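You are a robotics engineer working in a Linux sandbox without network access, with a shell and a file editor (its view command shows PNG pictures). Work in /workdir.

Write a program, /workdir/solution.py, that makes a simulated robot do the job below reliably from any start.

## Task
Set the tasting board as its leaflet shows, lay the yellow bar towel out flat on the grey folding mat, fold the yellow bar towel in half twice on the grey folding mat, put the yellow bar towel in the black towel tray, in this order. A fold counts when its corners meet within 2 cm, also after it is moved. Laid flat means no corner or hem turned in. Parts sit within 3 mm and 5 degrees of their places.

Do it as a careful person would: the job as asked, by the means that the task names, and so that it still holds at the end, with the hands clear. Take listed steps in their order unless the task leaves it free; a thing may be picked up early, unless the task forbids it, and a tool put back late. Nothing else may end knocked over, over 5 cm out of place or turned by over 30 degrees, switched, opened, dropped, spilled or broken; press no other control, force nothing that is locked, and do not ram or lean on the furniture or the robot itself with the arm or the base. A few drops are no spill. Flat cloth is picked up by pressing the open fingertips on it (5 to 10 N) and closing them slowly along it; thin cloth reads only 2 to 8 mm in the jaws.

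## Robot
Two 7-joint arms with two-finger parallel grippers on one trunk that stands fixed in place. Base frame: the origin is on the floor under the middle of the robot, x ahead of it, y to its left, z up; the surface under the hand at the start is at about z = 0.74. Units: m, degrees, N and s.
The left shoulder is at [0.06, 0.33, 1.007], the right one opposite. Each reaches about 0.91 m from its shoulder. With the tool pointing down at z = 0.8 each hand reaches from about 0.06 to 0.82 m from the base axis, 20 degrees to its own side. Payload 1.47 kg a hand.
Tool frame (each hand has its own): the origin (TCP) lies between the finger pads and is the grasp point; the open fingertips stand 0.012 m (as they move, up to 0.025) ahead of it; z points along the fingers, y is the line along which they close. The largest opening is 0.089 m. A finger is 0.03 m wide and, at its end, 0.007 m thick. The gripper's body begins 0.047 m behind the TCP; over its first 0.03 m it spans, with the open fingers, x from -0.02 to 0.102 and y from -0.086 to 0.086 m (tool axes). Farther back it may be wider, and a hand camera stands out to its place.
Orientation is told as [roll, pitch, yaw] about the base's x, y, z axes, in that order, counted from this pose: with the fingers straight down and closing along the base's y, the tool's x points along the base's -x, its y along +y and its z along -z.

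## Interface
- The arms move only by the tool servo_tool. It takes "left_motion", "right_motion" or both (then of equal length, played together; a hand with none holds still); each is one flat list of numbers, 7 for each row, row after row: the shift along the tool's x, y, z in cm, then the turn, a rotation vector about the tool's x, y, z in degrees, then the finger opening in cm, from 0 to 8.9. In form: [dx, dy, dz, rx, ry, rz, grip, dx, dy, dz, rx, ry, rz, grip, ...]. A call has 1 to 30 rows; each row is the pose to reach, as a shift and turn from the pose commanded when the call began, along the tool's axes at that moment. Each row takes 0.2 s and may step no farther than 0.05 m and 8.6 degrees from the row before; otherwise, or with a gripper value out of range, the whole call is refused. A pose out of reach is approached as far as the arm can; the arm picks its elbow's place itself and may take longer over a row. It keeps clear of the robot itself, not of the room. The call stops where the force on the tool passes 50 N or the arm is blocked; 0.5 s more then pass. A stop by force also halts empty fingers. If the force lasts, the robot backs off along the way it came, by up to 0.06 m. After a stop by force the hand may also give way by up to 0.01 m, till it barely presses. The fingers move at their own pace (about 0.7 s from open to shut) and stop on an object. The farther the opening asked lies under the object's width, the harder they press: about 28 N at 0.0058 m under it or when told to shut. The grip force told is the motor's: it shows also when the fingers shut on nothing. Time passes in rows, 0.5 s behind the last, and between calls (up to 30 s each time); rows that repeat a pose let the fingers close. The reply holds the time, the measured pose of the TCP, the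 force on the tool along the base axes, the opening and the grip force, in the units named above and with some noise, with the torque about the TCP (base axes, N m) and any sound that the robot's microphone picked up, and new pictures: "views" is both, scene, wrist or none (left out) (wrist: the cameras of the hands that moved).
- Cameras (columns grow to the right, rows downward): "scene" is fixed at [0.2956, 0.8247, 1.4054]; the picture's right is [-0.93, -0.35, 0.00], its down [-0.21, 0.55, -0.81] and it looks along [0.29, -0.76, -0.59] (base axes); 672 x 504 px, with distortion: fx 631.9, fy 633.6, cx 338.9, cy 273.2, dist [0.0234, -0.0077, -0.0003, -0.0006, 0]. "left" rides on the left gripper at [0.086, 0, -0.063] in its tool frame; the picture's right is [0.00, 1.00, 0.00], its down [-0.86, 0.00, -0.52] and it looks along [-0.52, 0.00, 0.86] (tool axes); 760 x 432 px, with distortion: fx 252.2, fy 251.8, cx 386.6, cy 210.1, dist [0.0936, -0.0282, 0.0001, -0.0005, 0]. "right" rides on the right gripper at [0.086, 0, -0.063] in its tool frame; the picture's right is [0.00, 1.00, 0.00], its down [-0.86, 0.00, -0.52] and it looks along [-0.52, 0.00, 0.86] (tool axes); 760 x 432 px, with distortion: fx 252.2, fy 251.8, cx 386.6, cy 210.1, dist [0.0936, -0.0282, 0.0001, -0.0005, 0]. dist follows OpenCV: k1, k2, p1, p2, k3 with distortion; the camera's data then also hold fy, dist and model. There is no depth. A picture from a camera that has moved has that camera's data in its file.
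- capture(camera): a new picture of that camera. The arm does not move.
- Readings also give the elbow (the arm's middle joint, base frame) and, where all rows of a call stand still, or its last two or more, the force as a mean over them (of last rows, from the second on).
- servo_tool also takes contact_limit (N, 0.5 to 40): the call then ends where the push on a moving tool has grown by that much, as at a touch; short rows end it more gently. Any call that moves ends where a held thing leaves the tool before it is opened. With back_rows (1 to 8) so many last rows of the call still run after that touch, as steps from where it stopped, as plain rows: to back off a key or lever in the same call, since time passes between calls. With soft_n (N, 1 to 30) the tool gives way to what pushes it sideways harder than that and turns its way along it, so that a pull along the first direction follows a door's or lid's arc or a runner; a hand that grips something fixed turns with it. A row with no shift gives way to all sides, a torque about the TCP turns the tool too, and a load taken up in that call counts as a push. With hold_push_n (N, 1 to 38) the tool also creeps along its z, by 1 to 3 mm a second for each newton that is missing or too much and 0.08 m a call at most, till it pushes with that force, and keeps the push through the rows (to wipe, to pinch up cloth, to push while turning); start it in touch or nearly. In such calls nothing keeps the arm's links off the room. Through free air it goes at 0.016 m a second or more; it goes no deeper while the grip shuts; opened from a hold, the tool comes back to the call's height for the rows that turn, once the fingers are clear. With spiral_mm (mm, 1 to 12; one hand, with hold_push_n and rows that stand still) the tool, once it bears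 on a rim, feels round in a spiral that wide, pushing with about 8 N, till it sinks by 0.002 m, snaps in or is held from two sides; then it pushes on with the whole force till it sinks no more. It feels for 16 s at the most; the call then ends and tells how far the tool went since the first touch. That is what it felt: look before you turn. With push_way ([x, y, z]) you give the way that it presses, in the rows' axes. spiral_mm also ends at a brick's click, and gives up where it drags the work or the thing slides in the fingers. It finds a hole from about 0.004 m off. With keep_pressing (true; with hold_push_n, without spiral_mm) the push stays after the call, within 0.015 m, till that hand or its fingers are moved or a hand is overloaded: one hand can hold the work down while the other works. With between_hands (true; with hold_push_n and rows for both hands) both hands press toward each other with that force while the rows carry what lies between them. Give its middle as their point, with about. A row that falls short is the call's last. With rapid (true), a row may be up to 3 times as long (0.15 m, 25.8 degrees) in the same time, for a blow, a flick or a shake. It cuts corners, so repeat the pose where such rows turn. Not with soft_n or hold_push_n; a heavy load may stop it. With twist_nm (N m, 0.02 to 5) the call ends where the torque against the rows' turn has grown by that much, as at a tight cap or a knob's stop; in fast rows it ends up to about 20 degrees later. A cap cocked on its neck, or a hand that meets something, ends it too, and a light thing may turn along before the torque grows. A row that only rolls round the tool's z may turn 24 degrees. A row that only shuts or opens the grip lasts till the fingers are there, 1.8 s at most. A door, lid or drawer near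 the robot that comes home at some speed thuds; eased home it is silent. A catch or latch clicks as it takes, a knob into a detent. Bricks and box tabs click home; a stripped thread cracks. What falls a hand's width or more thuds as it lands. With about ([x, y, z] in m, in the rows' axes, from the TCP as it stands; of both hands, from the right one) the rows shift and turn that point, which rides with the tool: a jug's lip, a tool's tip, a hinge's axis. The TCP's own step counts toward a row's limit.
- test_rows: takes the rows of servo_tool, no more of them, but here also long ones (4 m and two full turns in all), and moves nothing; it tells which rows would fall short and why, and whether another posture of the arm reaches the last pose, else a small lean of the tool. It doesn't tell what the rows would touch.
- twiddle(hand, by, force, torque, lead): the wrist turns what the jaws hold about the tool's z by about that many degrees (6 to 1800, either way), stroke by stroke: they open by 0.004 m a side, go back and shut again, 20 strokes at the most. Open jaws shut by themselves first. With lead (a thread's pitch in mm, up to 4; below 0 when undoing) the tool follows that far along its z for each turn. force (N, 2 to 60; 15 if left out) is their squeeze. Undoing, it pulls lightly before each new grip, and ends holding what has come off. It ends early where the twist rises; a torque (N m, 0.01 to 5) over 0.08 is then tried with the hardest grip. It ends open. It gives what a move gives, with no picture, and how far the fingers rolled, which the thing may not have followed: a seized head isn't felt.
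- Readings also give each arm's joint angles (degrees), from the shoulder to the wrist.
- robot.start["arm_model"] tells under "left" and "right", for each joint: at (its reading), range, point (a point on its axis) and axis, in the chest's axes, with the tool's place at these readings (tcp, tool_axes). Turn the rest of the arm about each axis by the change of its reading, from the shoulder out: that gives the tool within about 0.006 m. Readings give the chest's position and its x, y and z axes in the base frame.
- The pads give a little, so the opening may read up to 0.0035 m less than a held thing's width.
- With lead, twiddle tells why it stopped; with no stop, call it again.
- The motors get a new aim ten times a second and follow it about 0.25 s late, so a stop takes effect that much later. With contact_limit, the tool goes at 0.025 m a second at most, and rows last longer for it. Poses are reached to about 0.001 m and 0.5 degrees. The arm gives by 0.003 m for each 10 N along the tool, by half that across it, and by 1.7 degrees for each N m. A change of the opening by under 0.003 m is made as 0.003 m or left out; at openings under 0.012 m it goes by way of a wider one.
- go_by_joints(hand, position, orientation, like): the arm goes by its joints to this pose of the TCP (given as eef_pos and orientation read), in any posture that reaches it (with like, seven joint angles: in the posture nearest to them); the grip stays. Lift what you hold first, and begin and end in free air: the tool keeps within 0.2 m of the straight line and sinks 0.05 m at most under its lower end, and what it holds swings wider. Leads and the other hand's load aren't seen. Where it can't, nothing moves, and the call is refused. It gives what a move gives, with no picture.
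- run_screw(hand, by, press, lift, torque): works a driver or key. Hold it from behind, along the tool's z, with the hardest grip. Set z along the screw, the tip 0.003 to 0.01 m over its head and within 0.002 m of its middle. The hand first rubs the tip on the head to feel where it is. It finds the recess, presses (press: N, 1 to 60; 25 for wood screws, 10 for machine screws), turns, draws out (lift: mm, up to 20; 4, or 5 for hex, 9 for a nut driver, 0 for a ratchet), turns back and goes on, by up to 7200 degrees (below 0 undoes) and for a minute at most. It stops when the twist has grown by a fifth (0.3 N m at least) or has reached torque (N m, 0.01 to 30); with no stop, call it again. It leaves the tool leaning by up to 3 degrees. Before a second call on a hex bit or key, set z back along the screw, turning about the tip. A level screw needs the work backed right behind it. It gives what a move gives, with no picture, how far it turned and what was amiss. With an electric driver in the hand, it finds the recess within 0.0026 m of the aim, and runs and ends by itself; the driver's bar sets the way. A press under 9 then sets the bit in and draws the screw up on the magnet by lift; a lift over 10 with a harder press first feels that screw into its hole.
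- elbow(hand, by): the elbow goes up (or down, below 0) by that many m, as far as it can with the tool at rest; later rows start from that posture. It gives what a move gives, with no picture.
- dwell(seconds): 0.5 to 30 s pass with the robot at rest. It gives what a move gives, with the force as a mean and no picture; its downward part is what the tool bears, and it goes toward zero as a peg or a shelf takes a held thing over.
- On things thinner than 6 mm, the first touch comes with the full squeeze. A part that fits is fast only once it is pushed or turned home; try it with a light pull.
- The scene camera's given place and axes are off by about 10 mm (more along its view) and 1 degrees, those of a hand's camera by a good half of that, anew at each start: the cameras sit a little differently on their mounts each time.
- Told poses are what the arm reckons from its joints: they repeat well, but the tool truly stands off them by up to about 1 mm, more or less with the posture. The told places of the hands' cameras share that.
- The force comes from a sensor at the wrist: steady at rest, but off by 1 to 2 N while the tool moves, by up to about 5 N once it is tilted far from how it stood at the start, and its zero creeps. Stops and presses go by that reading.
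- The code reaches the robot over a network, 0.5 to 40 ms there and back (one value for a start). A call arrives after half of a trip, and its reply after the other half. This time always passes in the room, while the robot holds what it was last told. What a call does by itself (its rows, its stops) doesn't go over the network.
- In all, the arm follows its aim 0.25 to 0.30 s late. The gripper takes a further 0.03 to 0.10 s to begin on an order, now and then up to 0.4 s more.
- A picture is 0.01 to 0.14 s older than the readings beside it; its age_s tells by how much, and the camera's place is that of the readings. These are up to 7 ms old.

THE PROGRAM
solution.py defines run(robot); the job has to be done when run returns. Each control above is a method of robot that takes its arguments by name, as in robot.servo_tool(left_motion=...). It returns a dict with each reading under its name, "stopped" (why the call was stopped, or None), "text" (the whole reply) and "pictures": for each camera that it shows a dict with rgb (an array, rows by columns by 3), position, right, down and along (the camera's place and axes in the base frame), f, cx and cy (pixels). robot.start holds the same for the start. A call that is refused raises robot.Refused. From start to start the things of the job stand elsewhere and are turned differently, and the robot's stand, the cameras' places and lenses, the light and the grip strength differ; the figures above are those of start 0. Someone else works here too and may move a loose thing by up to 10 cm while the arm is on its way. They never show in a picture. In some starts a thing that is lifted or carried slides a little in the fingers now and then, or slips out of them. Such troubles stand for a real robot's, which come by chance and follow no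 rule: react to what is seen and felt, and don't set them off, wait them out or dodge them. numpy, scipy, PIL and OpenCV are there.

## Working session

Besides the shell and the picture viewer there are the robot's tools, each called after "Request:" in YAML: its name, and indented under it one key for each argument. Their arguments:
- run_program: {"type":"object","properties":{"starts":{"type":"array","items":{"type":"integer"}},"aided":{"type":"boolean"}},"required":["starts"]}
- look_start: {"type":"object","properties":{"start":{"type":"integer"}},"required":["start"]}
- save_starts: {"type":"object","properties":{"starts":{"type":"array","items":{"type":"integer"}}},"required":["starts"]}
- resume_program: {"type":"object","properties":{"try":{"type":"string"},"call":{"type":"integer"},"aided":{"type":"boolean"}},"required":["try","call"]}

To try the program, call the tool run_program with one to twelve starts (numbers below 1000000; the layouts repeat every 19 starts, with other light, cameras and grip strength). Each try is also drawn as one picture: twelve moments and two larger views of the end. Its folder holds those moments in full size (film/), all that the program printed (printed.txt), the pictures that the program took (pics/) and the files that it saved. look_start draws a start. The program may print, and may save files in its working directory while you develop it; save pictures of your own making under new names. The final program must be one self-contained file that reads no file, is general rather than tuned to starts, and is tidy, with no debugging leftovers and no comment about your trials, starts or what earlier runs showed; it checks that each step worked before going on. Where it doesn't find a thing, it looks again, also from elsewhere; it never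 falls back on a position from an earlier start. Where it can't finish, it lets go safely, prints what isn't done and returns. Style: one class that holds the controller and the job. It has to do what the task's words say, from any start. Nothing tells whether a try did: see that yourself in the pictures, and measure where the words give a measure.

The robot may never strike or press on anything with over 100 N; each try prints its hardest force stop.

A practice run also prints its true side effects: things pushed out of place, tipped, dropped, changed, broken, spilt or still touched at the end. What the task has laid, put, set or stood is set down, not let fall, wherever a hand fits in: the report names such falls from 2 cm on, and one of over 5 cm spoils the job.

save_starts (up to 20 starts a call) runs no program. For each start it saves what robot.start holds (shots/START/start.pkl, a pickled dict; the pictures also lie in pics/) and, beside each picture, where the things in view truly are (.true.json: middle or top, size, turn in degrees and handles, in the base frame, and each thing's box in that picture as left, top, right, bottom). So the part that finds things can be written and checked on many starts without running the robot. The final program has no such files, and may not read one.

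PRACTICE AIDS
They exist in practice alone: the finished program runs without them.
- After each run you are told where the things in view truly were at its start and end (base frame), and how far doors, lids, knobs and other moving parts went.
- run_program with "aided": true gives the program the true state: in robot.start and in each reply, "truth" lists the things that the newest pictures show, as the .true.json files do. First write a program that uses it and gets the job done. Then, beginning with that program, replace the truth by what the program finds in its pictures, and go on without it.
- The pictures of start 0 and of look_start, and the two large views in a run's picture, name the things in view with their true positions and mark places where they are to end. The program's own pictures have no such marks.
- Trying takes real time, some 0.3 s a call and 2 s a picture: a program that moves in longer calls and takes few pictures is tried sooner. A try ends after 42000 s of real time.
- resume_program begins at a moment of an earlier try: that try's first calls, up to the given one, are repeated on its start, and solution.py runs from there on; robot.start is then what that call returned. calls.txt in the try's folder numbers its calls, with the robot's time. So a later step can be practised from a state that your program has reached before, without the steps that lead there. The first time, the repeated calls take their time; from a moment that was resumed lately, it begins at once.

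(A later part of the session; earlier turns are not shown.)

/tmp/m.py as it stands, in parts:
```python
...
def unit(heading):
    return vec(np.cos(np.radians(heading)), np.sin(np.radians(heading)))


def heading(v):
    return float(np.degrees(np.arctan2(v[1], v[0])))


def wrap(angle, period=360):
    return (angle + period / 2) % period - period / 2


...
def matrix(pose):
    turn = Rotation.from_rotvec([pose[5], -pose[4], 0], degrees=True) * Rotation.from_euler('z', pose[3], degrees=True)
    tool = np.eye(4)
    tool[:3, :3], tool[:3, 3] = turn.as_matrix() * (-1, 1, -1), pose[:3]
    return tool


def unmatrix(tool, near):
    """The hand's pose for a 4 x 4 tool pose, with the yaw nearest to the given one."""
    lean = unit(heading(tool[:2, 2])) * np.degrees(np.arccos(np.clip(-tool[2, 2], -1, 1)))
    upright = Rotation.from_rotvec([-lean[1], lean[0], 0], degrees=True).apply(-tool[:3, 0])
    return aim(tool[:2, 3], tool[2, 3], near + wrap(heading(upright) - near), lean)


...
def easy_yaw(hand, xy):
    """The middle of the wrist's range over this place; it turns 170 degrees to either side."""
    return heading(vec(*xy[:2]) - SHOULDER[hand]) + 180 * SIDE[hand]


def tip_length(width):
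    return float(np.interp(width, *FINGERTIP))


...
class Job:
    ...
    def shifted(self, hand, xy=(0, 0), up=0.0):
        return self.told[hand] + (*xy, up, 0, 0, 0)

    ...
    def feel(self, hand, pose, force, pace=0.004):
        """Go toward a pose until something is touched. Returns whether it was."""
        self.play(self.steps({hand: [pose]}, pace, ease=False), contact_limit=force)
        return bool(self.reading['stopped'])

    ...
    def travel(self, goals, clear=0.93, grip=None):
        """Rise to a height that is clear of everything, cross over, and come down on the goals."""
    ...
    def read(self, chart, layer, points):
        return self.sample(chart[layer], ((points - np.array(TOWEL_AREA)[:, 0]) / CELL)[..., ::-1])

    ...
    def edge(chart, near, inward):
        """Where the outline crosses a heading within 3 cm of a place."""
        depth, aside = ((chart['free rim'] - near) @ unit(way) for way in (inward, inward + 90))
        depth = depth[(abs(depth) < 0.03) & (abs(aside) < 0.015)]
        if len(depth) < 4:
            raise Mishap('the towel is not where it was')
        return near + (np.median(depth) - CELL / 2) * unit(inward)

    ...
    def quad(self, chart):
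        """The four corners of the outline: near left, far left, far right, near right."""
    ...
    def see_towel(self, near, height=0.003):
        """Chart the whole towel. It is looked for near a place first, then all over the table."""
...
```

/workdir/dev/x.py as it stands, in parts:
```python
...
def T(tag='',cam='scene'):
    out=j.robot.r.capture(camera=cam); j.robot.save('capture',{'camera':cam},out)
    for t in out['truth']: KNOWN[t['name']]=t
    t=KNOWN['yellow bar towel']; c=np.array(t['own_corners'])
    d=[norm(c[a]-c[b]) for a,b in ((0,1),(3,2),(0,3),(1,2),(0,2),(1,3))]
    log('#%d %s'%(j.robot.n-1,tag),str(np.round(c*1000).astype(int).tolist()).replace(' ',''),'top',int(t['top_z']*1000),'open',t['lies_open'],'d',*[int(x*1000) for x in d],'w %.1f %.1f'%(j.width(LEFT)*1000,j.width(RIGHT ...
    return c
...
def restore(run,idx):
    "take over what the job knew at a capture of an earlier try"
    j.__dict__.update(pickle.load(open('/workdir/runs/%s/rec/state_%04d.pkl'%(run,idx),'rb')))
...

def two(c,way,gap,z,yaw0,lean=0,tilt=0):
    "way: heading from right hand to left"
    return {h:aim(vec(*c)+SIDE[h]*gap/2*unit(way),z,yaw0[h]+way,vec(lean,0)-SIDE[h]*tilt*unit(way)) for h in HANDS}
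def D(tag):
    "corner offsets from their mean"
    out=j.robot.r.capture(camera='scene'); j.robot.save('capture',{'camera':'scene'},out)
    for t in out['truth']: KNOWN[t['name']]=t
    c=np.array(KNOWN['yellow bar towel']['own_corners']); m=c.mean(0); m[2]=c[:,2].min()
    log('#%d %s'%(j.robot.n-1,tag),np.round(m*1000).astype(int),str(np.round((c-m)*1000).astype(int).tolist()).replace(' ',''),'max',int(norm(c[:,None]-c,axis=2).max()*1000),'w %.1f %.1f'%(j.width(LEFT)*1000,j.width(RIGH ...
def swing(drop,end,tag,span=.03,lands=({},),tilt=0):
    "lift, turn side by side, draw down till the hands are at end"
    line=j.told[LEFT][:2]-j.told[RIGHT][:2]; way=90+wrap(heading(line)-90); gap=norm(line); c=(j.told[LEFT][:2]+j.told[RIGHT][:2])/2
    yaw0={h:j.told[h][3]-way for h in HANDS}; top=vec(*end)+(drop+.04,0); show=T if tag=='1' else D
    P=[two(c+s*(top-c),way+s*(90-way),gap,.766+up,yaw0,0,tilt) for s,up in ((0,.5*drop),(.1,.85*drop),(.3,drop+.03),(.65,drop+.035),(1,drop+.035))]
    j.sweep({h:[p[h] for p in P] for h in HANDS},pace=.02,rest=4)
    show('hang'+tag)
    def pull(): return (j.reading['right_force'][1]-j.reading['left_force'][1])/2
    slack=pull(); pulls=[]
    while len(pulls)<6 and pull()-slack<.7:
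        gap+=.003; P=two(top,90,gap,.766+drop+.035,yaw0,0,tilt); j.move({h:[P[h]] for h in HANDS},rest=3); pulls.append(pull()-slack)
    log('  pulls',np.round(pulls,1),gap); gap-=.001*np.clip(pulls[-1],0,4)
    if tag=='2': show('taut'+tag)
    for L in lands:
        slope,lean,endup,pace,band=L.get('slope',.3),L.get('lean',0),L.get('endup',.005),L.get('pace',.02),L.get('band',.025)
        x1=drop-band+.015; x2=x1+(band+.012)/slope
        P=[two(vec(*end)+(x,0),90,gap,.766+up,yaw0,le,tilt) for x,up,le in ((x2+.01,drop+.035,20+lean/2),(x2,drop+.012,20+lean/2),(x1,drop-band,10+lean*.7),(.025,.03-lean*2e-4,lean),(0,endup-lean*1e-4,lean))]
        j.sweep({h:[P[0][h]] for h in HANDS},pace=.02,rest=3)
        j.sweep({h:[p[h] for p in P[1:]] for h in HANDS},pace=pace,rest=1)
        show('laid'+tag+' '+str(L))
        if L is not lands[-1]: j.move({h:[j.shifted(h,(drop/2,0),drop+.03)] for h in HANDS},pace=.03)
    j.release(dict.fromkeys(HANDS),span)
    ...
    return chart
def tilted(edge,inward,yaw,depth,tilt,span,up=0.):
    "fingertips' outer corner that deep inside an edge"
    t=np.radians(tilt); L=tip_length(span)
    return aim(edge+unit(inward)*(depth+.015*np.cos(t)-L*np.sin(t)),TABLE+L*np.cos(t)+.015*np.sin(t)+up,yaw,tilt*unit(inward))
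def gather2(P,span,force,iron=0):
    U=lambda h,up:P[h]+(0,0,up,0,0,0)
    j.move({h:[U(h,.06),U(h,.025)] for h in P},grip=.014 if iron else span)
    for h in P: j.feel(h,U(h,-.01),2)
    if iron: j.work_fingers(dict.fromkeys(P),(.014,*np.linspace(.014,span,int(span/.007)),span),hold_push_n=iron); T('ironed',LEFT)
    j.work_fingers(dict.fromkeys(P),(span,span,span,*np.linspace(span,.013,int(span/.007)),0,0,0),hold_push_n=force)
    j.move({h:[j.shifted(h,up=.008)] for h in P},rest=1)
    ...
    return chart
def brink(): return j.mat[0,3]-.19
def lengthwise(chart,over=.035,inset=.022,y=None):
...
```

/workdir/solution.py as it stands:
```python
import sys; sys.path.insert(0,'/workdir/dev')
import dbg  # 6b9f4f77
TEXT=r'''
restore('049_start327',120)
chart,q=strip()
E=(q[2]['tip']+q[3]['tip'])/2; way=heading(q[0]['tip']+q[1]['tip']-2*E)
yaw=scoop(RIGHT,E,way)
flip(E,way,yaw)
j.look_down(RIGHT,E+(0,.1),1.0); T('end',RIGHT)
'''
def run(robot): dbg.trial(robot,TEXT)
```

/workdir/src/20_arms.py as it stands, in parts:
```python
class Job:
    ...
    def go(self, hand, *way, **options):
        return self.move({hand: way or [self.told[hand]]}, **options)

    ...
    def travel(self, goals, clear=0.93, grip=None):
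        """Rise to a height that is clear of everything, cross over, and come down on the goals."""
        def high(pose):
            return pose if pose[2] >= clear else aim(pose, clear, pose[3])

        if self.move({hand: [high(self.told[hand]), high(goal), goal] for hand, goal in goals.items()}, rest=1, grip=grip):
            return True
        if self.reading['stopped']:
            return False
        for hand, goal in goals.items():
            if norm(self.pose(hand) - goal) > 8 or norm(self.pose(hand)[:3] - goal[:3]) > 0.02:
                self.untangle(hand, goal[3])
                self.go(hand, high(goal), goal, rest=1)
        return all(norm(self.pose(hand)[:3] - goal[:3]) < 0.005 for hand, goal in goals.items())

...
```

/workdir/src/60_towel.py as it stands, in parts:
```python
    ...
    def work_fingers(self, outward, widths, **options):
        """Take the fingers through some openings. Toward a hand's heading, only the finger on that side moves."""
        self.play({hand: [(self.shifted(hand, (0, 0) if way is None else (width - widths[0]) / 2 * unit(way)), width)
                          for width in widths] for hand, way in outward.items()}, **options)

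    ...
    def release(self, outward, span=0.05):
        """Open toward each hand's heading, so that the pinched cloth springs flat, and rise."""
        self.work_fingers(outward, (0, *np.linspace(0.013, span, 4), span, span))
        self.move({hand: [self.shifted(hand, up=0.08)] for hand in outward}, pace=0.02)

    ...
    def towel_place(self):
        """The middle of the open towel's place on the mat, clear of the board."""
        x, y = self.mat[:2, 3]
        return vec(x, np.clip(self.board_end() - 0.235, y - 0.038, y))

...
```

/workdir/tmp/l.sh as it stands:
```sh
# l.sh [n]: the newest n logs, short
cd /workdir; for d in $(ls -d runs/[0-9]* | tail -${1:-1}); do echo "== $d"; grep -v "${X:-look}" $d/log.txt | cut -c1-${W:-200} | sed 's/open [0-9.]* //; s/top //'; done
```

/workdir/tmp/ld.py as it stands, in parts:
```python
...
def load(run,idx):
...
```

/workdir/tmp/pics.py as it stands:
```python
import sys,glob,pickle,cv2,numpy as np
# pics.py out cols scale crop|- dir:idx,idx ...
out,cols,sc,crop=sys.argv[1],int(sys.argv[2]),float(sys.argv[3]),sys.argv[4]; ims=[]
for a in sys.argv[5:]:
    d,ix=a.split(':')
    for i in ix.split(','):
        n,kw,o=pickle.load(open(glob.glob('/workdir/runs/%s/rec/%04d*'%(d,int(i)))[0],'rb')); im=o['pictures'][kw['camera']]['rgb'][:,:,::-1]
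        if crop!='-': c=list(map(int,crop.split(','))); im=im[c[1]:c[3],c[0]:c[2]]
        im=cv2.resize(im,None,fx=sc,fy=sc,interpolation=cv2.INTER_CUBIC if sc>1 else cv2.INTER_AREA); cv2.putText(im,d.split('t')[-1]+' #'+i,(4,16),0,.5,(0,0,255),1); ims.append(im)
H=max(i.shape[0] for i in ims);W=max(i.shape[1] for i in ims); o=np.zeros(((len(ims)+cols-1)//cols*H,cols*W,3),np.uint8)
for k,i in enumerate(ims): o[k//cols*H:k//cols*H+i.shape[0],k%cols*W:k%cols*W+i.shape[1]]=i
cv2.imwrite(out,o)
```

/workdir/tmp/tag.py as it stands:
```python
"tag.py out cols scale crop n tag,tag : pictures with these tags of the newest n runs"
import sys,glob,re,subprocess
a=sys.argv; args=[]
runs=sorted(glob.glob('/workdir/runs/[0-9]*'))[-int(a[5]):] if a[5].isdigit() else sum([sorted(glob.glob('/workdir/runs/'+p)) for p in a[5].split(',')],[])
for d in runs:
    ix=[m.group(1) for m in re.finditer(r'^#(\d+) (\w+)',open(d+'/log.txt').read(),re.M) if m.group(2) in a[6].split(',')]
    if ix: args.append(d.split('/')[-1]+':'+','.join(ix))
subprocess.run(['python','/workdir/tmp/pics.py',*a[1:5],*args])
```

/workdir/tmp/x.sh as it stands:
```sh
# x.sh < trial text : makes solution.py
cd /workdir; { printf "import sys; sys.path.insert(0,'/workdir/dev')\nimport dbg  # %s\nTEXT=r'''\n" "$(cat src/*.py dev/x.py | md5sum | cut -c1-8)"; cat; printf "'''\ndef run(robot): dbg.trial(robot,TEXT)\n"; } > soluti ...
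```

```bash
cd /workdir; python - <<'E'
s=open('dev/x.py').read()
i=s.index('def brink()')
open('dev/x_old.py','a').write('\n'+s[s.index('def two('):s.index('def D(')]+s[s.index('def swing('):s.index('def tilted(')]+s[s.index('def gather2'):])
keep=s[:s.index('def two(')]+s[s.index('def D('):s.index('def swing(')]+s[s.index('def tilted('):s.index('def gather2')]
keep+='''
def strip(near=None,h=.006):
    chart=j.see_towel(j.towel_place()-(0.06,0) if near is None else near,h); q=j.quad(chart)
    log('quad',[np.round(c['tip']*1000) for c in q]); return chart,q
def near_yaw(hand,xy,yaw): return easy_yaw(hand,xy)+wrap(yaw-easy_yaw(hand,xy))
def tipped(p,yaw,lean,width=0):
    "the middle of the fingertips at a point"
    pose=aim((0,0),0,yaw,lean); pose[:3]=p-matrix(pose)[:3,2]*tip_length(width); return pose
def lift_loop(hand,K,long,short,inset=.035,depth=.028,lean=30,force=6,sym=False):
    span=depth+.012; c=K+inset*unit(long)+(depth-span/2)*unit(short); yaw=near_yaw(hand,K,long+180)
    A=tilted(c,long+180,yaw,0,lean,span); U=lambda up:A+(0,0,up,0,0,0)
    j.travel({**REST,hand:U(.08)},grip=span)
    j.go(hand,U(.025)); j.feel(hand,U(-.01),2)
    j.work_fingers({hand:None if sym else short+180},(span,span,*np.linspace(span,.013,int(span/.007)),0,0,0),hold_push_n=force)
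    j.go(hand,j.shifted(hand,up=.008),rest=1)
    return yaw
def flap(K,long,short,a,b,ang=75,W=.136):
    "where the cloth's point a along and b across from K is when the corner stands up"
    g=(unit(long)+unit(short))/2**.5; e=(unit(long)-unit(short))/2**.5; d=(W-a-b)/2**.5; t=np.radians(ang)
    return np.r_[K+g*(W/2**.5-d*np.cos(t)-.004)+e*(a-b)/2**.5,TABLE+d*np.sin(t)+.005]
def scoop(hand,K,long,short,b=.072,a=.022,t=25,w=.045,ang=75,inset=.035,depth=.028,**kw):
    other=LEFT if hand==RIGHT else RIGHT; g=(unit(long)+unit(short))/2**.5; e=(unit(long)-unit(short))/2**.5
    ly=lift_loop(other,K,long,short,inset,depth,**kw); T('pinched',other)
    lean=lambda s:-30*(unit(long)*(1-s)+e*s)+s*8*-g
    j.go(other,tipped(flap(K,long,short,inset,depth-.005,35),ly,lean(.4)),tipped(flap(K,long,short,inset,depth-.005,ang),ly,lean(1)),pace=.012,rest=2)
    yaw=near_yaw(hand,K,heading(e)); P=tipped(flap(K,long,short,a,b,ang),yaw,t*e-(90-ang)*-g*.7,w)
    out=np.r_[-e,1]/2**.5; B=lambda d:P+(*(d*out),0,0,0)
    j.travel({hand:B(.09)},grip=w)
    T('flap',hand); T('flapS')
    j.go(hand,B(.04),P,pace=.012,rest=1)
    T('astride',hand)
    j.work_fingers({hand:None},(w,.03,.02,.013,0,0,0))
    T('shut',hand)
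    j.work_fingers({other:None},(0,.013,.025,.03))
    j.go(other,j.shifted(other,.02*e,.03),j.shifted(other,.08*e,.1),pace=.02); j.travel({other:REST[other]})
    T('held',hand)
    return yaw
'''
open('dev/x.py','w').write(keep)
E
sh tmp/x.sh <<'E'
restore('049_start327',120)
chart,q=strip()
K=q[3]['tip']; long=heading(q[0]['tip']-K); short=long-90
K=j.edge(chart,K+.035*unit(long),short)-.035*unit(long); log('K',K,long)
yaw=scoop(RIGHT,K,long,short)
M=K+.07*unit(short)
j.go(RIGHT,tipped(np.r_[M+.05*unit(long),.81],yaw+25,(10,0)),tipped(np.r_[M+.04*unit(long),.92],long-270,20*unit(short)),pace=.015,rest=3)
T('hang',RIGHT); T('hangS')
E
```

```text
(no output)
```

Request:
resume_program:
  try: "049_start327"
  call: 120
  aided: true

```text
start 327: the program ran to its end; ended at 312 s after 26 calls; force stops 0; side effects: none; picture: runs/071_start327/film.png
truly, at the start (base frame, m): tasting board middle [0.545, 0.254, 0.752], turned -91.0 degrees; orange tasting cup middle [0.428, 0.137, 0.766], turned 104.0 degrees; orange name sign middle [0.337, 0.277, 0.78], turned -70.0 degrees; green tasting cup middle [0.415, 0.376, 0.766], turned -69.0 degrees; green name sign middle [0.43, 0.064, 0.78], turned -18.0 degrees; purple tasting cup middle [0.448, 0.215, 0.766], turned 86.0 degrees; purple name sign middle [0.389, 0.293, 0.78], turned 67.0 degrees; cocoa shaker middle [0.351, 0.099, 0.769], turned -8.0 degrees; yellow bar towel middle [0.739, -0.107, 0.744], its own corners [[0.697, 0.081, 0.741], [0.761, -0.061, 0.743], [0.754, -0.193, 0.744], [0.694, 0.014, 0.742]], 44% lying open; grey folding mat top [0.47, -0.2, 0.74], turned 90.0 degrees; black towel tray inside top [0.72, 0.255, 0.744], turned 90.0 degrees; black towel tray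 middle [0.72, 0.255, 0.752], turned -90.0 degrees
truly, at the end (base frame, m): tasting board middle [0.545, 0.254, 0.752], turned -91.0 degrees; orange name sign middle [0.337, 0.277, 0.78], turned -70.0 degrees; green tasting cup middle [0.415, 0.376, 0.766], turned -69.0 degrees; green name sign middle [0.43, 0.064, 0.78], turned -18.0 degrees; cocoa shaker middle [0.351, 0.099, 0.769], turned -8.0 degrees; yellow bar towel middle [0.421, -0.206, 0.743], its own corners [[0.481, -0.415, 0.744], [0.485, -0.407, 0.751], [0.476, -0.011, 0.752], [0.477, -0.008, 0.742]], 51% lying open; grey folding mat top [0.47, -0.2, 0.74], turned 90.0 degrees; black towel tray inside top [0.72, 0.255, 0.744], turned 90.0 degrees; orange t-shirt middle [0.46, -0.605, 0.749], its own corners (two of the hem, then the upper outer ends) [[0.488, -0.589, 0.748], [0.566, -0.511, 0.755], [0.54, -0.829, 0.741], [0.561, -0.538, 0.748]], the middle of its top edge [0.584, -0.574, 0.742], 46% lying open
```

```bash
cd /workdir; sh tmp/l.sh 1; python tmp/tag.py /tmp/a.png 2 1 - 1 pinched,flap,flapS,astride,shut,held,hang,hangS
```

```text
== runs/071_start327
quad [array([349.,   7.]), array([479.,  -5.]), array([ 481., -415.]), array([ 346., -408.])]
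K [ 0.349 -0.408] 89.559
#3 !! ['left hand out of reach, approached as far as the arm can: row 21 (row 21: the arm is stretched; short by 0.018 m and 1.0 degrees)']
#6 !! ['left hand out of reach, approached as far as the arm can: row 9 (row 9: the arm is stretched; short by 0.02 m and 0.0 degrees)']
#11 pinched [[486,-412,744],[491,-409,753],[476,-11,752],[477,-8,742]] 766 d 10 10 404 398 401 401 w 1.9 39.1
#14 flap [[462,-408,743],[467,-402,744],[476,-10,752],[477,-8,742]] 810 d 7 10 400 392 398 394 w 1.9 45.3
#15 flapS [[462,-408,743],[467,-402,744],[476,-10,752],[477,-8,742]] 810 d 7 10 400 392 398 394 w 1.9 45.3
#17 astride [[462,-408,743],[467,-402,744],[476,-10,752],[477,-8,742]] 810 d 7 10 400 392 398 394 w 1.9 45.3
#19 shut [[462,-408,743],[467,-402,744],[476,-10,752],[477,-8,742]] 810 d 7 10 400 392 398 394 w 1.9 0.0
#23 held [[481,-415,744],[485,-407,751],[476,-11,752],[477,-8,742]] 760 d 11 10 407 396 404 399 w 30.1 0.0
#25 hang [[481,-415,744],[485,-407,751],[476,-11,752],[477,-8,742]] 760 d 11 10 407 396 404 399 w 30.1 0.0
#26 hangS [[481,-415,744],[485,-407,751],[476,-11,752],[477,-8,742]] 760 d 11 10 407 396 404 399 w 30.1 0.0
```

View /tmp/a.png

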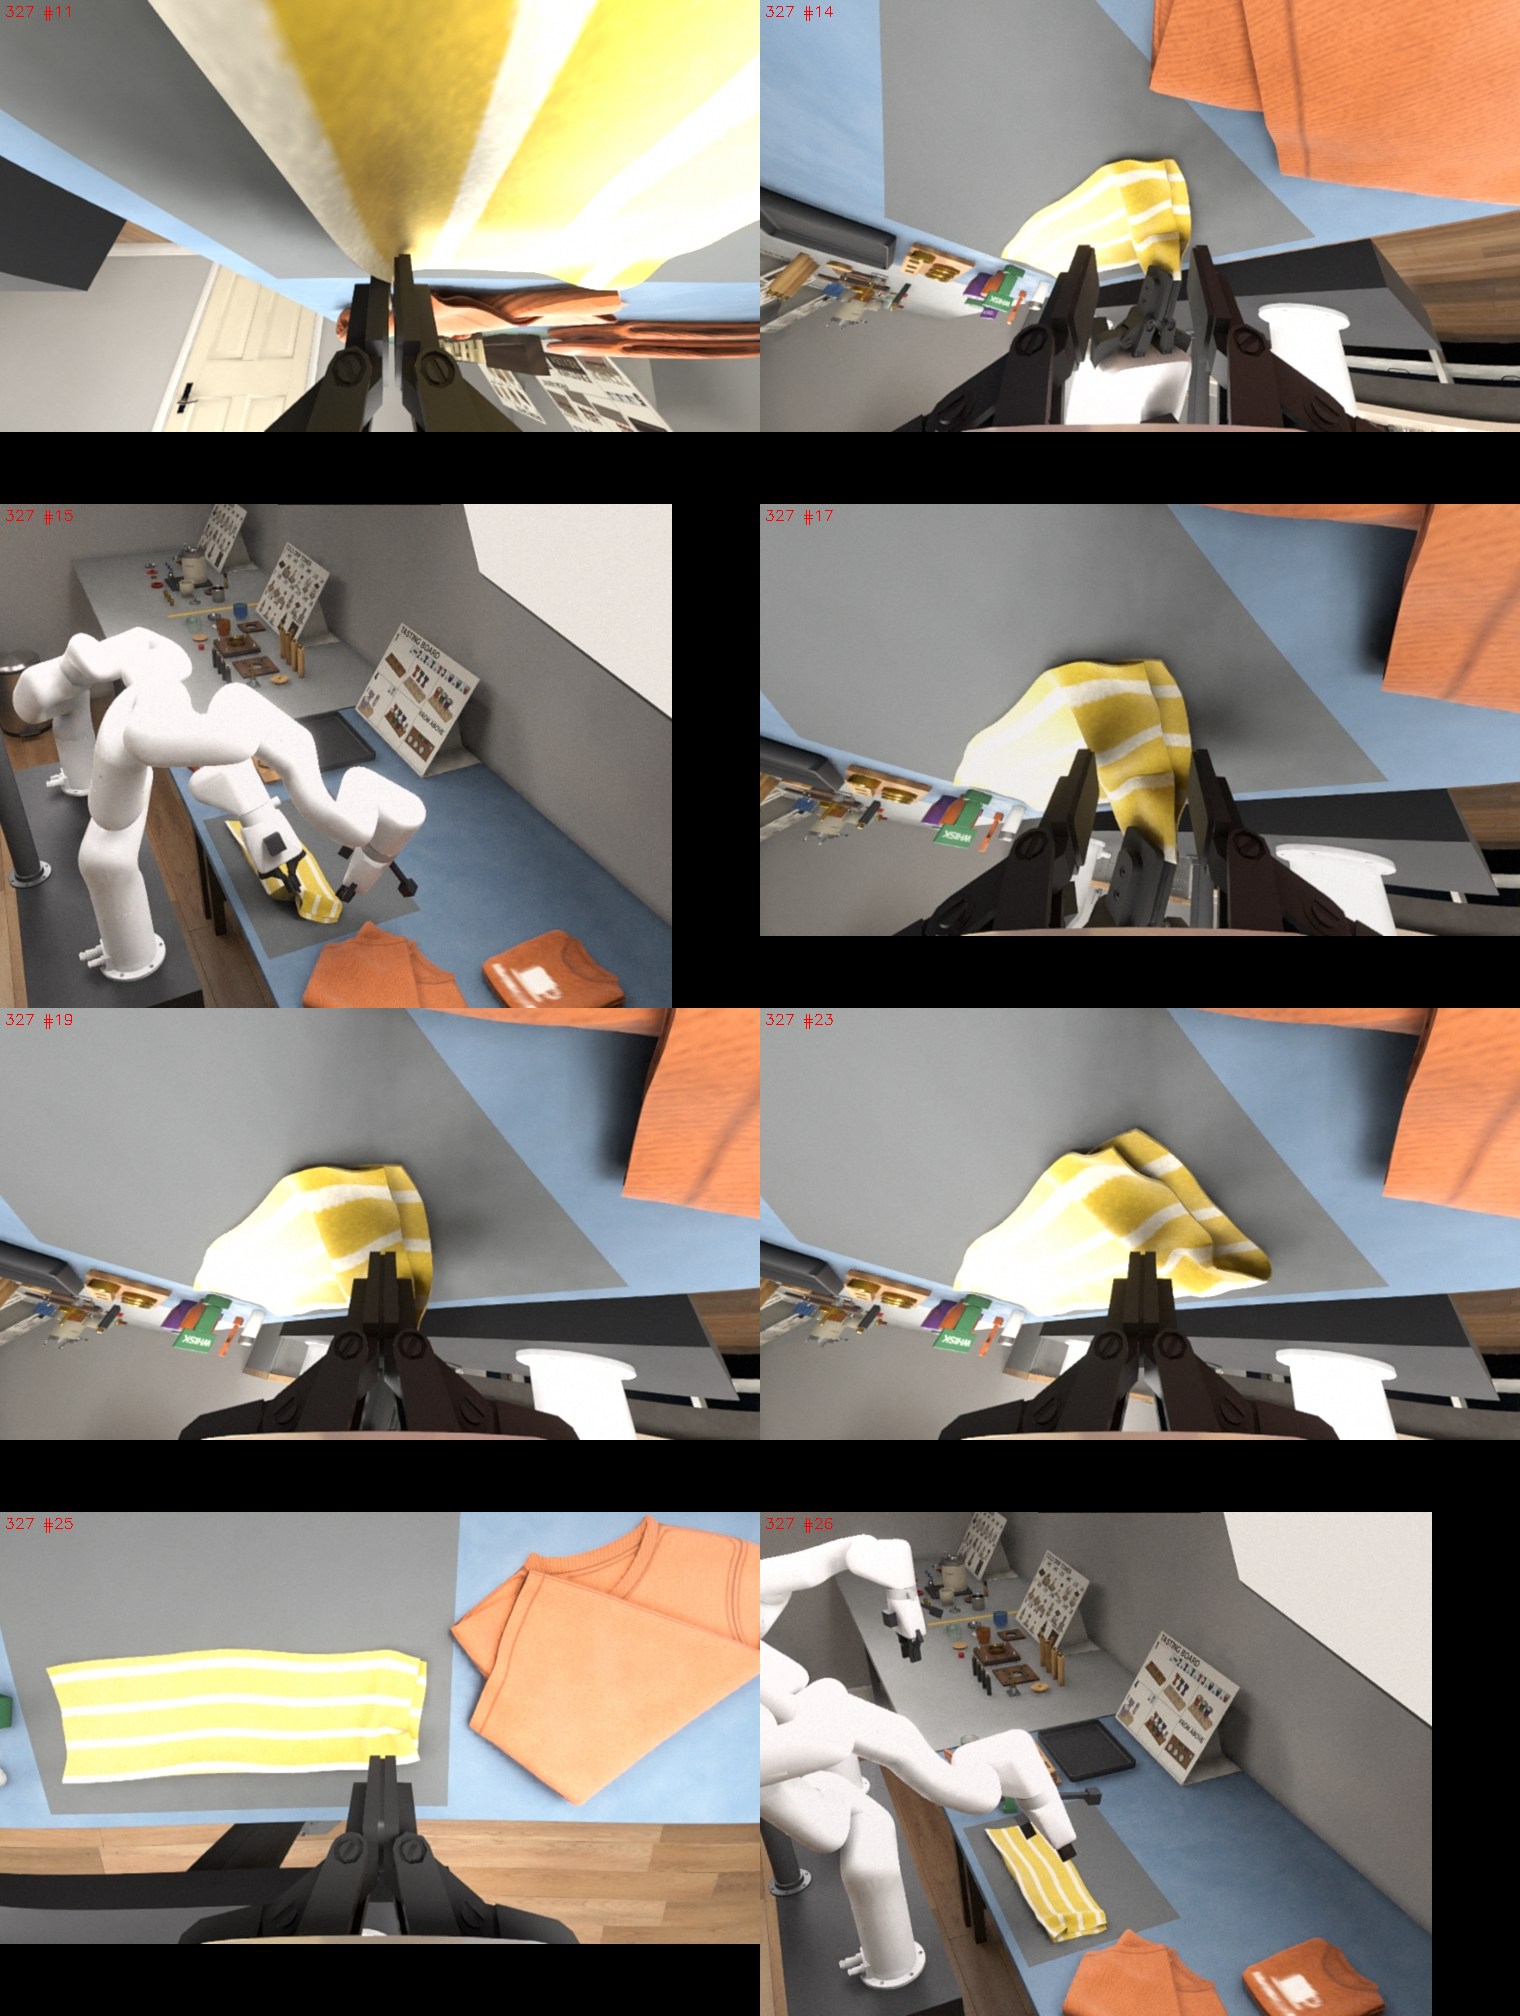

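```bash
cd /workdir; python - <<'E'
import pickle,glob
for i in (0,1,3,4,5,6,7,8,9,12,13,16):
    n,kw,o=pickle.load(open(glob.glob('runs/071_start327/rec/%04d*'%i)[0],'rb'))
    if 'left_eef_pos' in o: print(i,o['left_eef_pos'],o['left_orientation'],o['left_joint angles'],o['left_elbow'],o['left_width'],o['left_force'])
print(o['right_eef_pos'],o['right_orientation'],o['right_joint angles'])
E
```

```text
0 [0.3015, 0.4504, 1.0493] [0.4, -0.3, -160.1] [54.4, -72.2, -40.7, 133.8, -40.3, 107.9, 44.7] [-0.068, 0.5669, 1.1338] 0.0883 [-0.7, 0.3, -0.2]
1 [0.3006, 0.4505, 1.0491] [0.0, 0.1, -160.2] [54.2, -72.3, -40.4, 134.2, -40.6, 108.0, 44.7] [-0.069, 0.5659, 1.134] 0.0883 [-0.4, -0.1, 0.0]
3 [0.3528, -0.3054, 0.9387] [-0.2, -0.2, -96.2] [68.0, 66.0, -17.0, 19.6, 15.9, 95.1, 146.2] [0.1821, 0.0689, 1.0802] 0.04 [-0.5, -0.1, 0.1]
4 [0.2347, -0.0509, 1.0203] [0.1, -0.2, -96.2] [83.1, -12.0, -16.2, 120.3, -3.5, 71.0, 152.2] [0.0729, 0.3429, 1.3039] 0.04 [-0.3, 0.0, 0.1]
5 [0.2363, -0.0514, 1.0195] [0.0, -0.2, -95.3] [62.5, -11.2, 2.5, 120.2, 0.6, 70.8, 149.4] [0.0551, 0.334, 1.305] 0.04 [-0.4, 0.4, 0.0]
6 [0.3332, -0.3106, 0.946] [0.0, 0.2, -91.4] [66.3, 62.9, 3.0, 23.4, -2.7, 93.9, 156.0] [0.172, 0.0679, 1.0939] 0.04 [-0.7, 0.3, -0.2]
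7 [0.3575, -0.374, 0.7945] [-0.1, -29.9, -90.1] [56.0, 55.7, 13.4, 74.0, 7.3, 24.7, 145.0] [0.2009, 0.0991, 1.13] 0.04 [-0.6, 1.2, 0.6]
8 [0.3572, -0.3748, 0.7705] [0.0, -29.9, -90.1] [56.3, 58.5, 13.3, 73.1, 7.5, 22.8, 144.2] [0.203, 0.093, 1.116] 0.04 [-0.5, 1.6, 1.6]
9 [0.3773, -0.3774, 0.7705] [0.2, -30.1, -90.7] [55.1, 61.1, 13.6, 68.2, 7.5, 25.4, 142.3] [0.211, 0.092, 1.104] 0.0019 [-1.9, 0.8, 6.1]
12 [0.391, -0.3365, 0.8195] [17.0, -26.8, -94.2] [67.0, 46.7, -3.9, 86.8, 1.0, 15.2, 154.1] [0.161, 0.1019, 1.1701] 0.0019 [-1.2, 1.3, 0.6]
13 [0.3911, -0.3365, 0.8194] [17.0, -26.8, -94.2] [67.0, 46.8, -3.9, 86.8, 1.0, 15.2, 154.1] [0.161, 0.1019, 1.1701] 0.0019 [-0.7, 1.1, 0.9]
16 [0.3911, -0.3365, 0.8194] [17.0, -26.8, -94.2] [67.0, 46.7, -3.9, 86.8, 1.0, 15.2, 154.1] [0.161, 0.1019, 1.1701] 0.0019 [-0.7, 1.1, 1.1]
[0.4377, -0.3834, 0.7959] [-11.0, -24.9, 137.2] [-17.9, 13.5, -0.4, 131.1, 24.6, 56.4, 9.3]
```

```bash
cd /workdir; python - <<'E'
s=open('src/20_arms.py').read()
s=s.replace("return pose if pose[2] >= clear else aim(pose, clear, pose[3])","return aim(pose, max(pose[2], clear), pose[3], pose[4:] * (norm(pose[:2] - SHOULDER[hand]) > 0.6))").replace("def high(pose):","def high(hand, pose):").replace("[high(self.told[hand]), high(goal), goal] for hand, goal in goals.items()}, rest=1, grip=grip)","[high(hand, self.told[hand]), high(hand, goal), goal] for hand, goal in goals.items()},\n                     rest=1, grip=grip)").replace("self.go(hand, high(goal), goal, rest=1)","self.go(hand, high(hand, goal), goal, rest=1)")
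s=s.replace("return aim(pose, max(pose[2], clear), pose[3], pose[4:] * (norm(pose[:2] - SHOULDER[hand]) > 0.6))","far = norm(pose[:2] - SHOULDER[hand]) > 0.66\n            return pose if pose[2] >= clear else aim(pose, clear, pose[3], pose[4:] * far)")
open('src/20_arms.py','w').write(s)
E
sh tmp/x.sh <<'E'
restore('049_start327',120)
chart,q=strip()
K=q[3]['tip']; long=heading(q[0]['tip']-K); short=long-90
K=j.edge(chart,K+.035*unit(long),short)-.035*unit(long)
g=(unit(long)+unit(short))/2**.5; e=(unit(long)-unit(short))/2**.5
eye=aim((.42,-.5),.83,-270,(0,25))
for depth in (.028,.05):
    ly=lift_loop(LEFT,K,long,short,.03,depth)
    j.travel({RIGHT:eye},grip=OPEN); T('pinched',RIGHT)
    for d,h in ((.06,.06),(.085,.085),(.1,.11),(.11,.135)):
        j.go(LEFT,tipped(np.r_[K+d*g+.015*e,TABLE+h],ly,-30*e),pace=.012,rest=2); T('lift',RIGHT)
    j.go(LEFT,tipped(np.r_[K+.06*g+.015*e,TABLE+.06],ly,-30*e),tipped(np.r_[K+.025*g+.02*e,TABLE+.02],ly,-30*unit(long)),pace=.012,rest=2)
    j.release({LEFT:None},.04); T('down',RIGHT)
E
```

```text
(no output)
```

Request:
resume_program:
  try: "049_start327"
  call: 120
  aided: true

```text
start 327: the program ran to its end; ended at 336 s after 40 calls; force stops 0; side effects: none; picture: runs/072_start327/film.png
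truly, at the start (base frame, m): tasting board middle [0.545, 0.254, 0.752], turned -91.0 degrees; orange tasting cup middle [0.428, 0.137, 0.766], turned 104.0 degrees; orange name sign middle [0.337, 0.277, 0.78], turned -70.0 degrees; green tasting cup middle [0.415, 0.376, 0.766], turned -69.0 degrees; green name sign middle [0.43, 0.064, 0.78], turned -18.0 degrees; purple tasting cup middle [0.448, 0.215, 0.766], turned 86.0 degrees; purple name sign middle [0.389, 0.293, 0.78], turned 67.0 degrees; cocoa shaker middle [0.351, 0.099, 0.769], turned -8.0 degrees; yellow bar towel middle [0.739, -0.107, 0.744], its own corners [[0.697, 0.081, 0.741], [0.761, -0.061, 0.743], [0.754, -0.193, 0.744], [0.694, 0.014, 0.742]], 44% lying open; grey folding mat top [0.47, -0.2, 0.74], turned 90.0 degrees; black towel tray inside top [0.72, 0.255, 0.744], turned 90.0 degrees; black towel tray middle [0.72, 0.255, 0.752], turned -90.0 degrees
truly, at the end (base frame, m): tasting board middle [0.545, 0.254, 0.752], turned -91.0 degrees; orange tasting cup middle [0.428, 0.137, 0.766], turned 104.0 degrees; orange name sign middle [0.337, 0.277, 0.78], turned -70.0 degrees; green tasting cup middle [0.415, 0.376, 0.766], turned -69.0 degrees; green name sign middle [0.43, 0.064, 0.78], turned -18.0 degrees; purple tasting cup middle [0.448, 0.215, 0.766], turned 86.0 degrees; purple name sign middle [0.389, 0.293, 0.78], turned 67.0 degrees; cocoa shaker middle [0.351, 0.099, 0.769], turned -8.0 degrees; yellow bar towel middle [0.402, -0.209, 0.746], its own corners [[0.381, -0.322, 0.759], [0.434, -0.357, 0.741], [0.475, -0.023, 0.752], [0.477, -0.02, 0.742]], 46% lying open; grey folding mat top [0.47, -0.2, 0.74], turned 90.0 degrees; black towel tray inside top [0.72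, 0.255, 0.744], turned 90.0 degrees; orange t-shirt middle [0.46, -0.605, 0.749], its own corners (two of the hem, then the upper outer ends) [[0.488, -0.589, 0.748], [0.566, -0.511, 0.755], [0.54, -0.829, 0.741], [0.561, -0.538, 0.748]], the middle of its top edge [0.584, -0.574, 0.742], 46% lying open; folded orange t-shirt middle [0.76, -0.724, 0.771], turned -89.0 degrees; folded orange t-shirt middle [0.77, -0.72, 0.75], turned -91.0 degrees
```

```bash
cd /workdir; sh tmp/l.sh 1; python tmp/tag.py /tmp/a.png 4 1.3 230,110,530,350 1 pinched,lift,down
```

```text
== runs/072_start327
quad [array([349.,   7.]), array([479.,  -5.]), array([ 482., -414.]), array([ 346., -408.])]
#9 pinched [[483,-415,744],[490,-410,753],[476,-11,752],[477,-9,742]] 767 d 12 10 406 399 404 401 w 2.8 88.7
#11 lift [[457,-408,743],[461,-406,750],[476,-11,752],[477,-9,742]] 812 d 8 10 399 395 397 397 w 2.8 88.7
#13 lift [[437,-393,745],[442,-392,744],[476,-11,752],[477,-9,742]] 836 d 5 10 386 382 384 384 w 2.8 88.7
#15 lift [[419,-372,745],[426,-372,747],[476,-11,752],[477,-9,742]] 861 d 7 10 367 364 365 366 w 2.8 88.7
#17 lift [[408,-351,756],[419,-354,762],[476,-11,752],[477,-9,741]] 885 d 12 11 349 347 346 350 w 2.8 88.7
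#21 down [[398,-370,741],[410,-379,741],[476,-11,752],[477,-9,741]] 767 d 14 11 369 374 367 376 w 39.7 88.7
#28 pinched [[406,-378,741],[420,-388,741],[471,-18,752],[472,-16,742]] 773 d 17 10 367 373 365 375 w 4.0 88.7
#30 lift [[387,-296,741],[391,-377,767],[471,-18,752],[472,-16,741]] 823 d 85 11 292 368 290 370 w 4.0 88.7
#32 lift [[404,-282,764],[412,-358,790],[471,-18,752],[472,-16,741]] 848 d 80 11 275 347 272 350 w 4.0 88.7
#34 lift [[414,-271,788],[423,-348,814],[471,-18,752],[472,-16,741]] 872 d 81 11 265 339 261 343 w 4.0 88.7
#36 lift [[424,-271,809],[467,-314,820],[471,-18,752],[472,-16,742]] 898 d 61 10 267 303 263 308 w 4.0 88.7
#40 down [[381,-322,759],[434,-357,741],[475,-23,752],[477,-20,742]] 783 d 66 10 317 336 313 339 w 40.0 88.7
```

View /tmp/a.png

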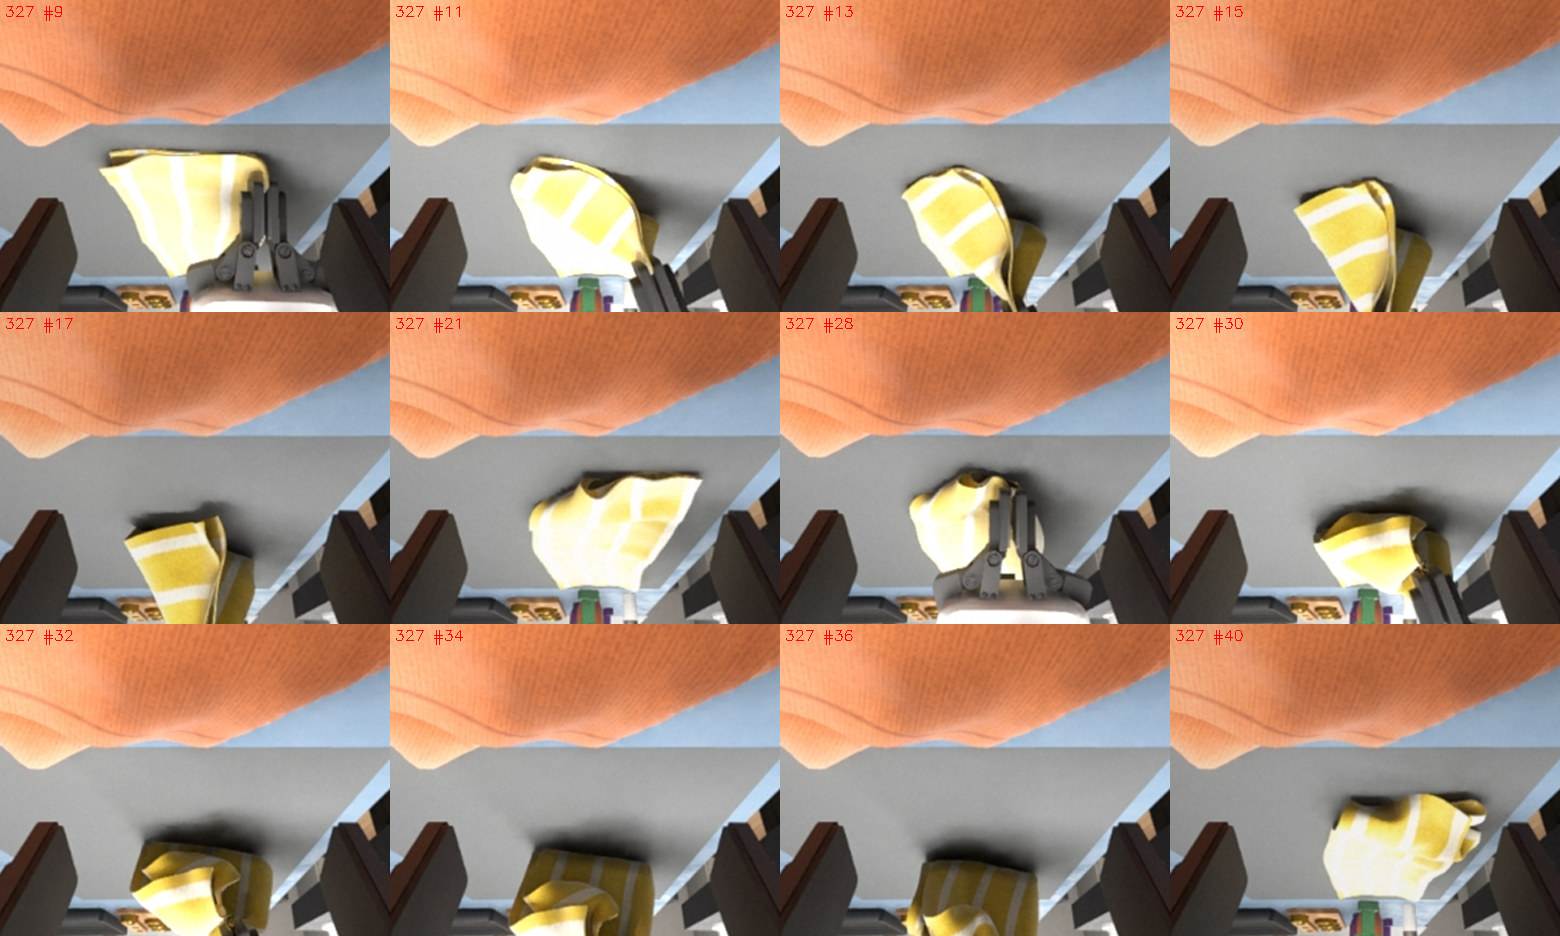

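```bash
cd /workdir; python - <<'E'
s=open('dev/x.py').read()
s=s[:s.index('def flap(')]+'''
UP=vec(0,0,1)
def u3(h): return np.r_[unit(h),0]
def clasp(hand,p,u,c,skew=35,near=None):
    "fingertips at p on cloth whose inward way is u and whose closed side lies toward c"
    d=np.radians(skew); z=np.cos(d)*u-np.sin(d)*c; x=-np.cos(d)*c-np.sin(d)*u
    tool=np.eye(4); tool[:3]=np.c_[x,np.cross(z,x),z,p-z*tip_length(0)]
    return unmatrix(tool,easy_yaw(hand,p) if near is None else near)
def scoop(hand,K,long,short,h=.14,down=.06,a=.032,turn=30,skew=35,w=.06,inset=.03,depth=.028,inward=.05,show=True,**kw):
    other=LEFT if hand==RIGHT else RIGHT; L,S=u3(long),u3(short); K3=np.r_[K,TABLE]
    ly=lift_loop(other,K,long,short,inset,depth,**kw); T('pinched',other)
    top=K3+inward*L+.06*S+h*UP
    j.go(other,tipped(K3+.04*L+.045*S+.06*UP,ly,-30*L[:2]),tipped(top,ly,-40*L[:2]),pace=.012,rest=2)
    t=np.radians(turn); u=np.cos(t)*L+np.sin(t)*S; M=top-inset*L-down*UP
    B=lambda d:clasp(hand,M+d*u,u,UP,skew)
    j.travel({hand:B(-.04)},grip=w)
    T('flap',hand)
    j.go(hand,B(a),pace=.012,rest=1)
    T('astride',hand)
    j.work_fingers({hand:None},(w,.04,.03,.02,.013,0,0,0))
    T('shut',hand)
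    j.work_fingers({other:None},(0,.013,.025,.03))
    j.go(other,j.shifted(other,.02*L[:2],.025),j.shifted(other,.09*L[:2],.1),pace=.02); j.travel({other:REST[other]})
    return M+a*u,u
def pitched(hand,p,long,short,beta,skew=35):
    "the cloth hangs from the fingers, swung by beta toward long"
    b=np.radians(beta); return clasp(hand,p,np.sin(b)*u3(long)-np.cos(b)*UP,-u3(short),skew)
'''
open('dev/x.py','w').write(s)
E
sh tmp/x.sh <<'E'
restore('049_start327',120)
chart,q=strip()
K=q[3]['tip']; long=heading(q[0]['tip']-K); short=long-90
K=j.edge(chart,K+.035*unit(long),short)-.035*unit(long)
p,u=scoop(RIGHT,K,long,short)
P=lambda d,h,b:pitched(RIGHT,np.r_[K+.075*unit(short)+d*unit(long),TABLE+h],long,short,b)
j.go(RIGHT,P(.04,.12,30),P(.02,.14,10),pace=.012,rest=3)
T('hang',RIGHT)
j.travel({LEFT:aim((.42,-.05),.98,90,(0,-35))},grip=OPEN); T('hangL',LEFT)
j.go(RIGHT,P(-.02,.06,35),P(-.03,.025,35),pace=.012,rest=3); T('low',RIGHT); T('lowL',LEFT)
E
```

```text
(no output)
```

Request:
resume_program:
  try: "049_start327"
  call: 120
  aided: true

```text
start 327: the program ran to its end; ended at 319 s after 25 calls; force stops 0; side effects: bar towel is still touched; picture: runs/073_start327/film.png
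truly, at the start (base frame, m): tasting board middle [0.545, 0.254, 0.752], turned -91.0 degrees; orange tasting cup middle [0.428, 0.137, 0.766], turned 104.0 degrees; orange name sign middle [0.337, 0.277, 0.78], turned -70.0 degrees; green tasting cup middle [0.415, 0.376, 0.766], turned -69.0 degrees; green name sign middle [0.43, 0.064, 0.78], turned -18.0 degrees; purple tasting cup middle [0.448, 0.215, 0.766], turned 86.0 degrees; purple name sign middle [0.389, 0.293, 0.78], turned 67.0 degrees; cocoa shaker middle [0.351, 0.099, 0.769], turned -8.0 degrees; yellow bar towel middle [0.739, -0.107, 0.744], its own corners [[0.697, 0.081, 0.741], [0.761, -0.061, 0.743], [0.754, -0.193, 0.744], [0.694, 0.014, 0.742]], 44% lying open; grey folding mat top [0.47, -0.2, 0.74], turned 90.0 degrees; black towel tray inside top [0.72, 0.255, 0.744], turned 90.0 degrees; black towel tray middle [0.72, 0.255, 0.752], turned -90.0 degrees
truly, at the end (base frame, m): tasting board middle [0.545, 0.254, 0.752], turned -91.0 degrees; orange tasting cup middle [0.428, 0.137, 0.766], turned 104.0 degrees; orange name sign middle [0.337, 0.277, 0.78], turned -70.0 degrees; green tasting cup middle [0.415, 0.376, 0.766], turned -69.0 degrees; green name sign middle [0.43, 0.064, 0.78], turned -18.0 degrees; purple tasting cup middle [0.448, 0.215, 0.766], turned 86.0 degrees; purple name sign middle [0.389, 0.293, 0.78], turned 67.0 degrees; cocoa shaker middle [0.351, 0.099, 0.769], turned -8.0 degrees; yellow bar towel middle [0.428, -0.291, 0.747], its own corners [[0.47, -0.486, 0.794], [0.477, -0.459, 0.803], [0.479, -0.095, 0.752], [0.48, -0.093, 0.742]], 47% lying open; grey folding mat top [0.47, -0.2, 0.74], turned 90.0 degrees; black towel tray inside top [0.72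, 0.255, 0.744], turned 90.0 degrees; orange t-shirt middle [0.46, -0.605, 0.749], its own corners (two of the hem, then the upper outer ends) [[0.488, -0.589, 0.748], [0.566, -0.511, 0.755], [0.54, -0.829, 0.741], [0.561, -0.538, 0.748]], the middle of its top edge [0.584, -0.574, 0.742], 46% lying open; folded orange t-shirt middle [0.76, -0.724, 0.771], turned -89.0 degrees; folded orange t-shirt middle [0.77, -0.72, 0.75], turned -91.0 degrees
```

```bash
cd /workdir; sh tmp/l.sh 1; python tmp/tag.py /tmp/a.png 4 .9 160,50,600,400 1 flap,astride,shut,hang,hangL,low,lowL
```

```text
== runs/073_start327
quad [array([349.,   7.]), array([479.,  -5.]), array([ 481., -415.]), array([ 346., -408.])]
#8 pinched [[484,-414,744],[489,-410,753],[476,-11,752],[477,-8,742]] 767 d 11 10 406 399 403 402 w 2.8 40.3
#11 flap [[395,-403,769],[415,-408,767],[478,-21,752],[479,-19,742]] 898 d 20 10 394 392 391 395 w 2.8 60.5
#13 astride [[395,-402,769],[415,-408,767],[478,-21,752],[479,-19,742]] 898 d 20 10 393 392 390 395 w 2.8 60.5
#15 shut [[396,-405,772],[422,-411,773],[476,-28,752],[478,-26,742]] 897 d 26 10 388 387 385 390 w 2.8 2.5
#20 hang [[476,-398,930],[462,-361,912],[479,-95,752],[480,-93,742]] 930 d 43 10 358 310 351 317 w 29.5 2.5
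#22 hangL [[475,-397,931],[462,-360,912],[479,-95,752],[480,-93,742]] 931 d 43 10 357 310 351 317 w 88.3 2.5
#24 low [[470,-486,794],[477,-459,803],[479,-95,752],[480,-93,742]] 803 d 29 10 396 367 393 371 w 88.3 2.5
#25 lowL [[470,-486,794],[477,-459,803],[479,-95,752],[480,-93,742]] 803 d 29 10 396 367 393 371 w 88.3 2.5
```

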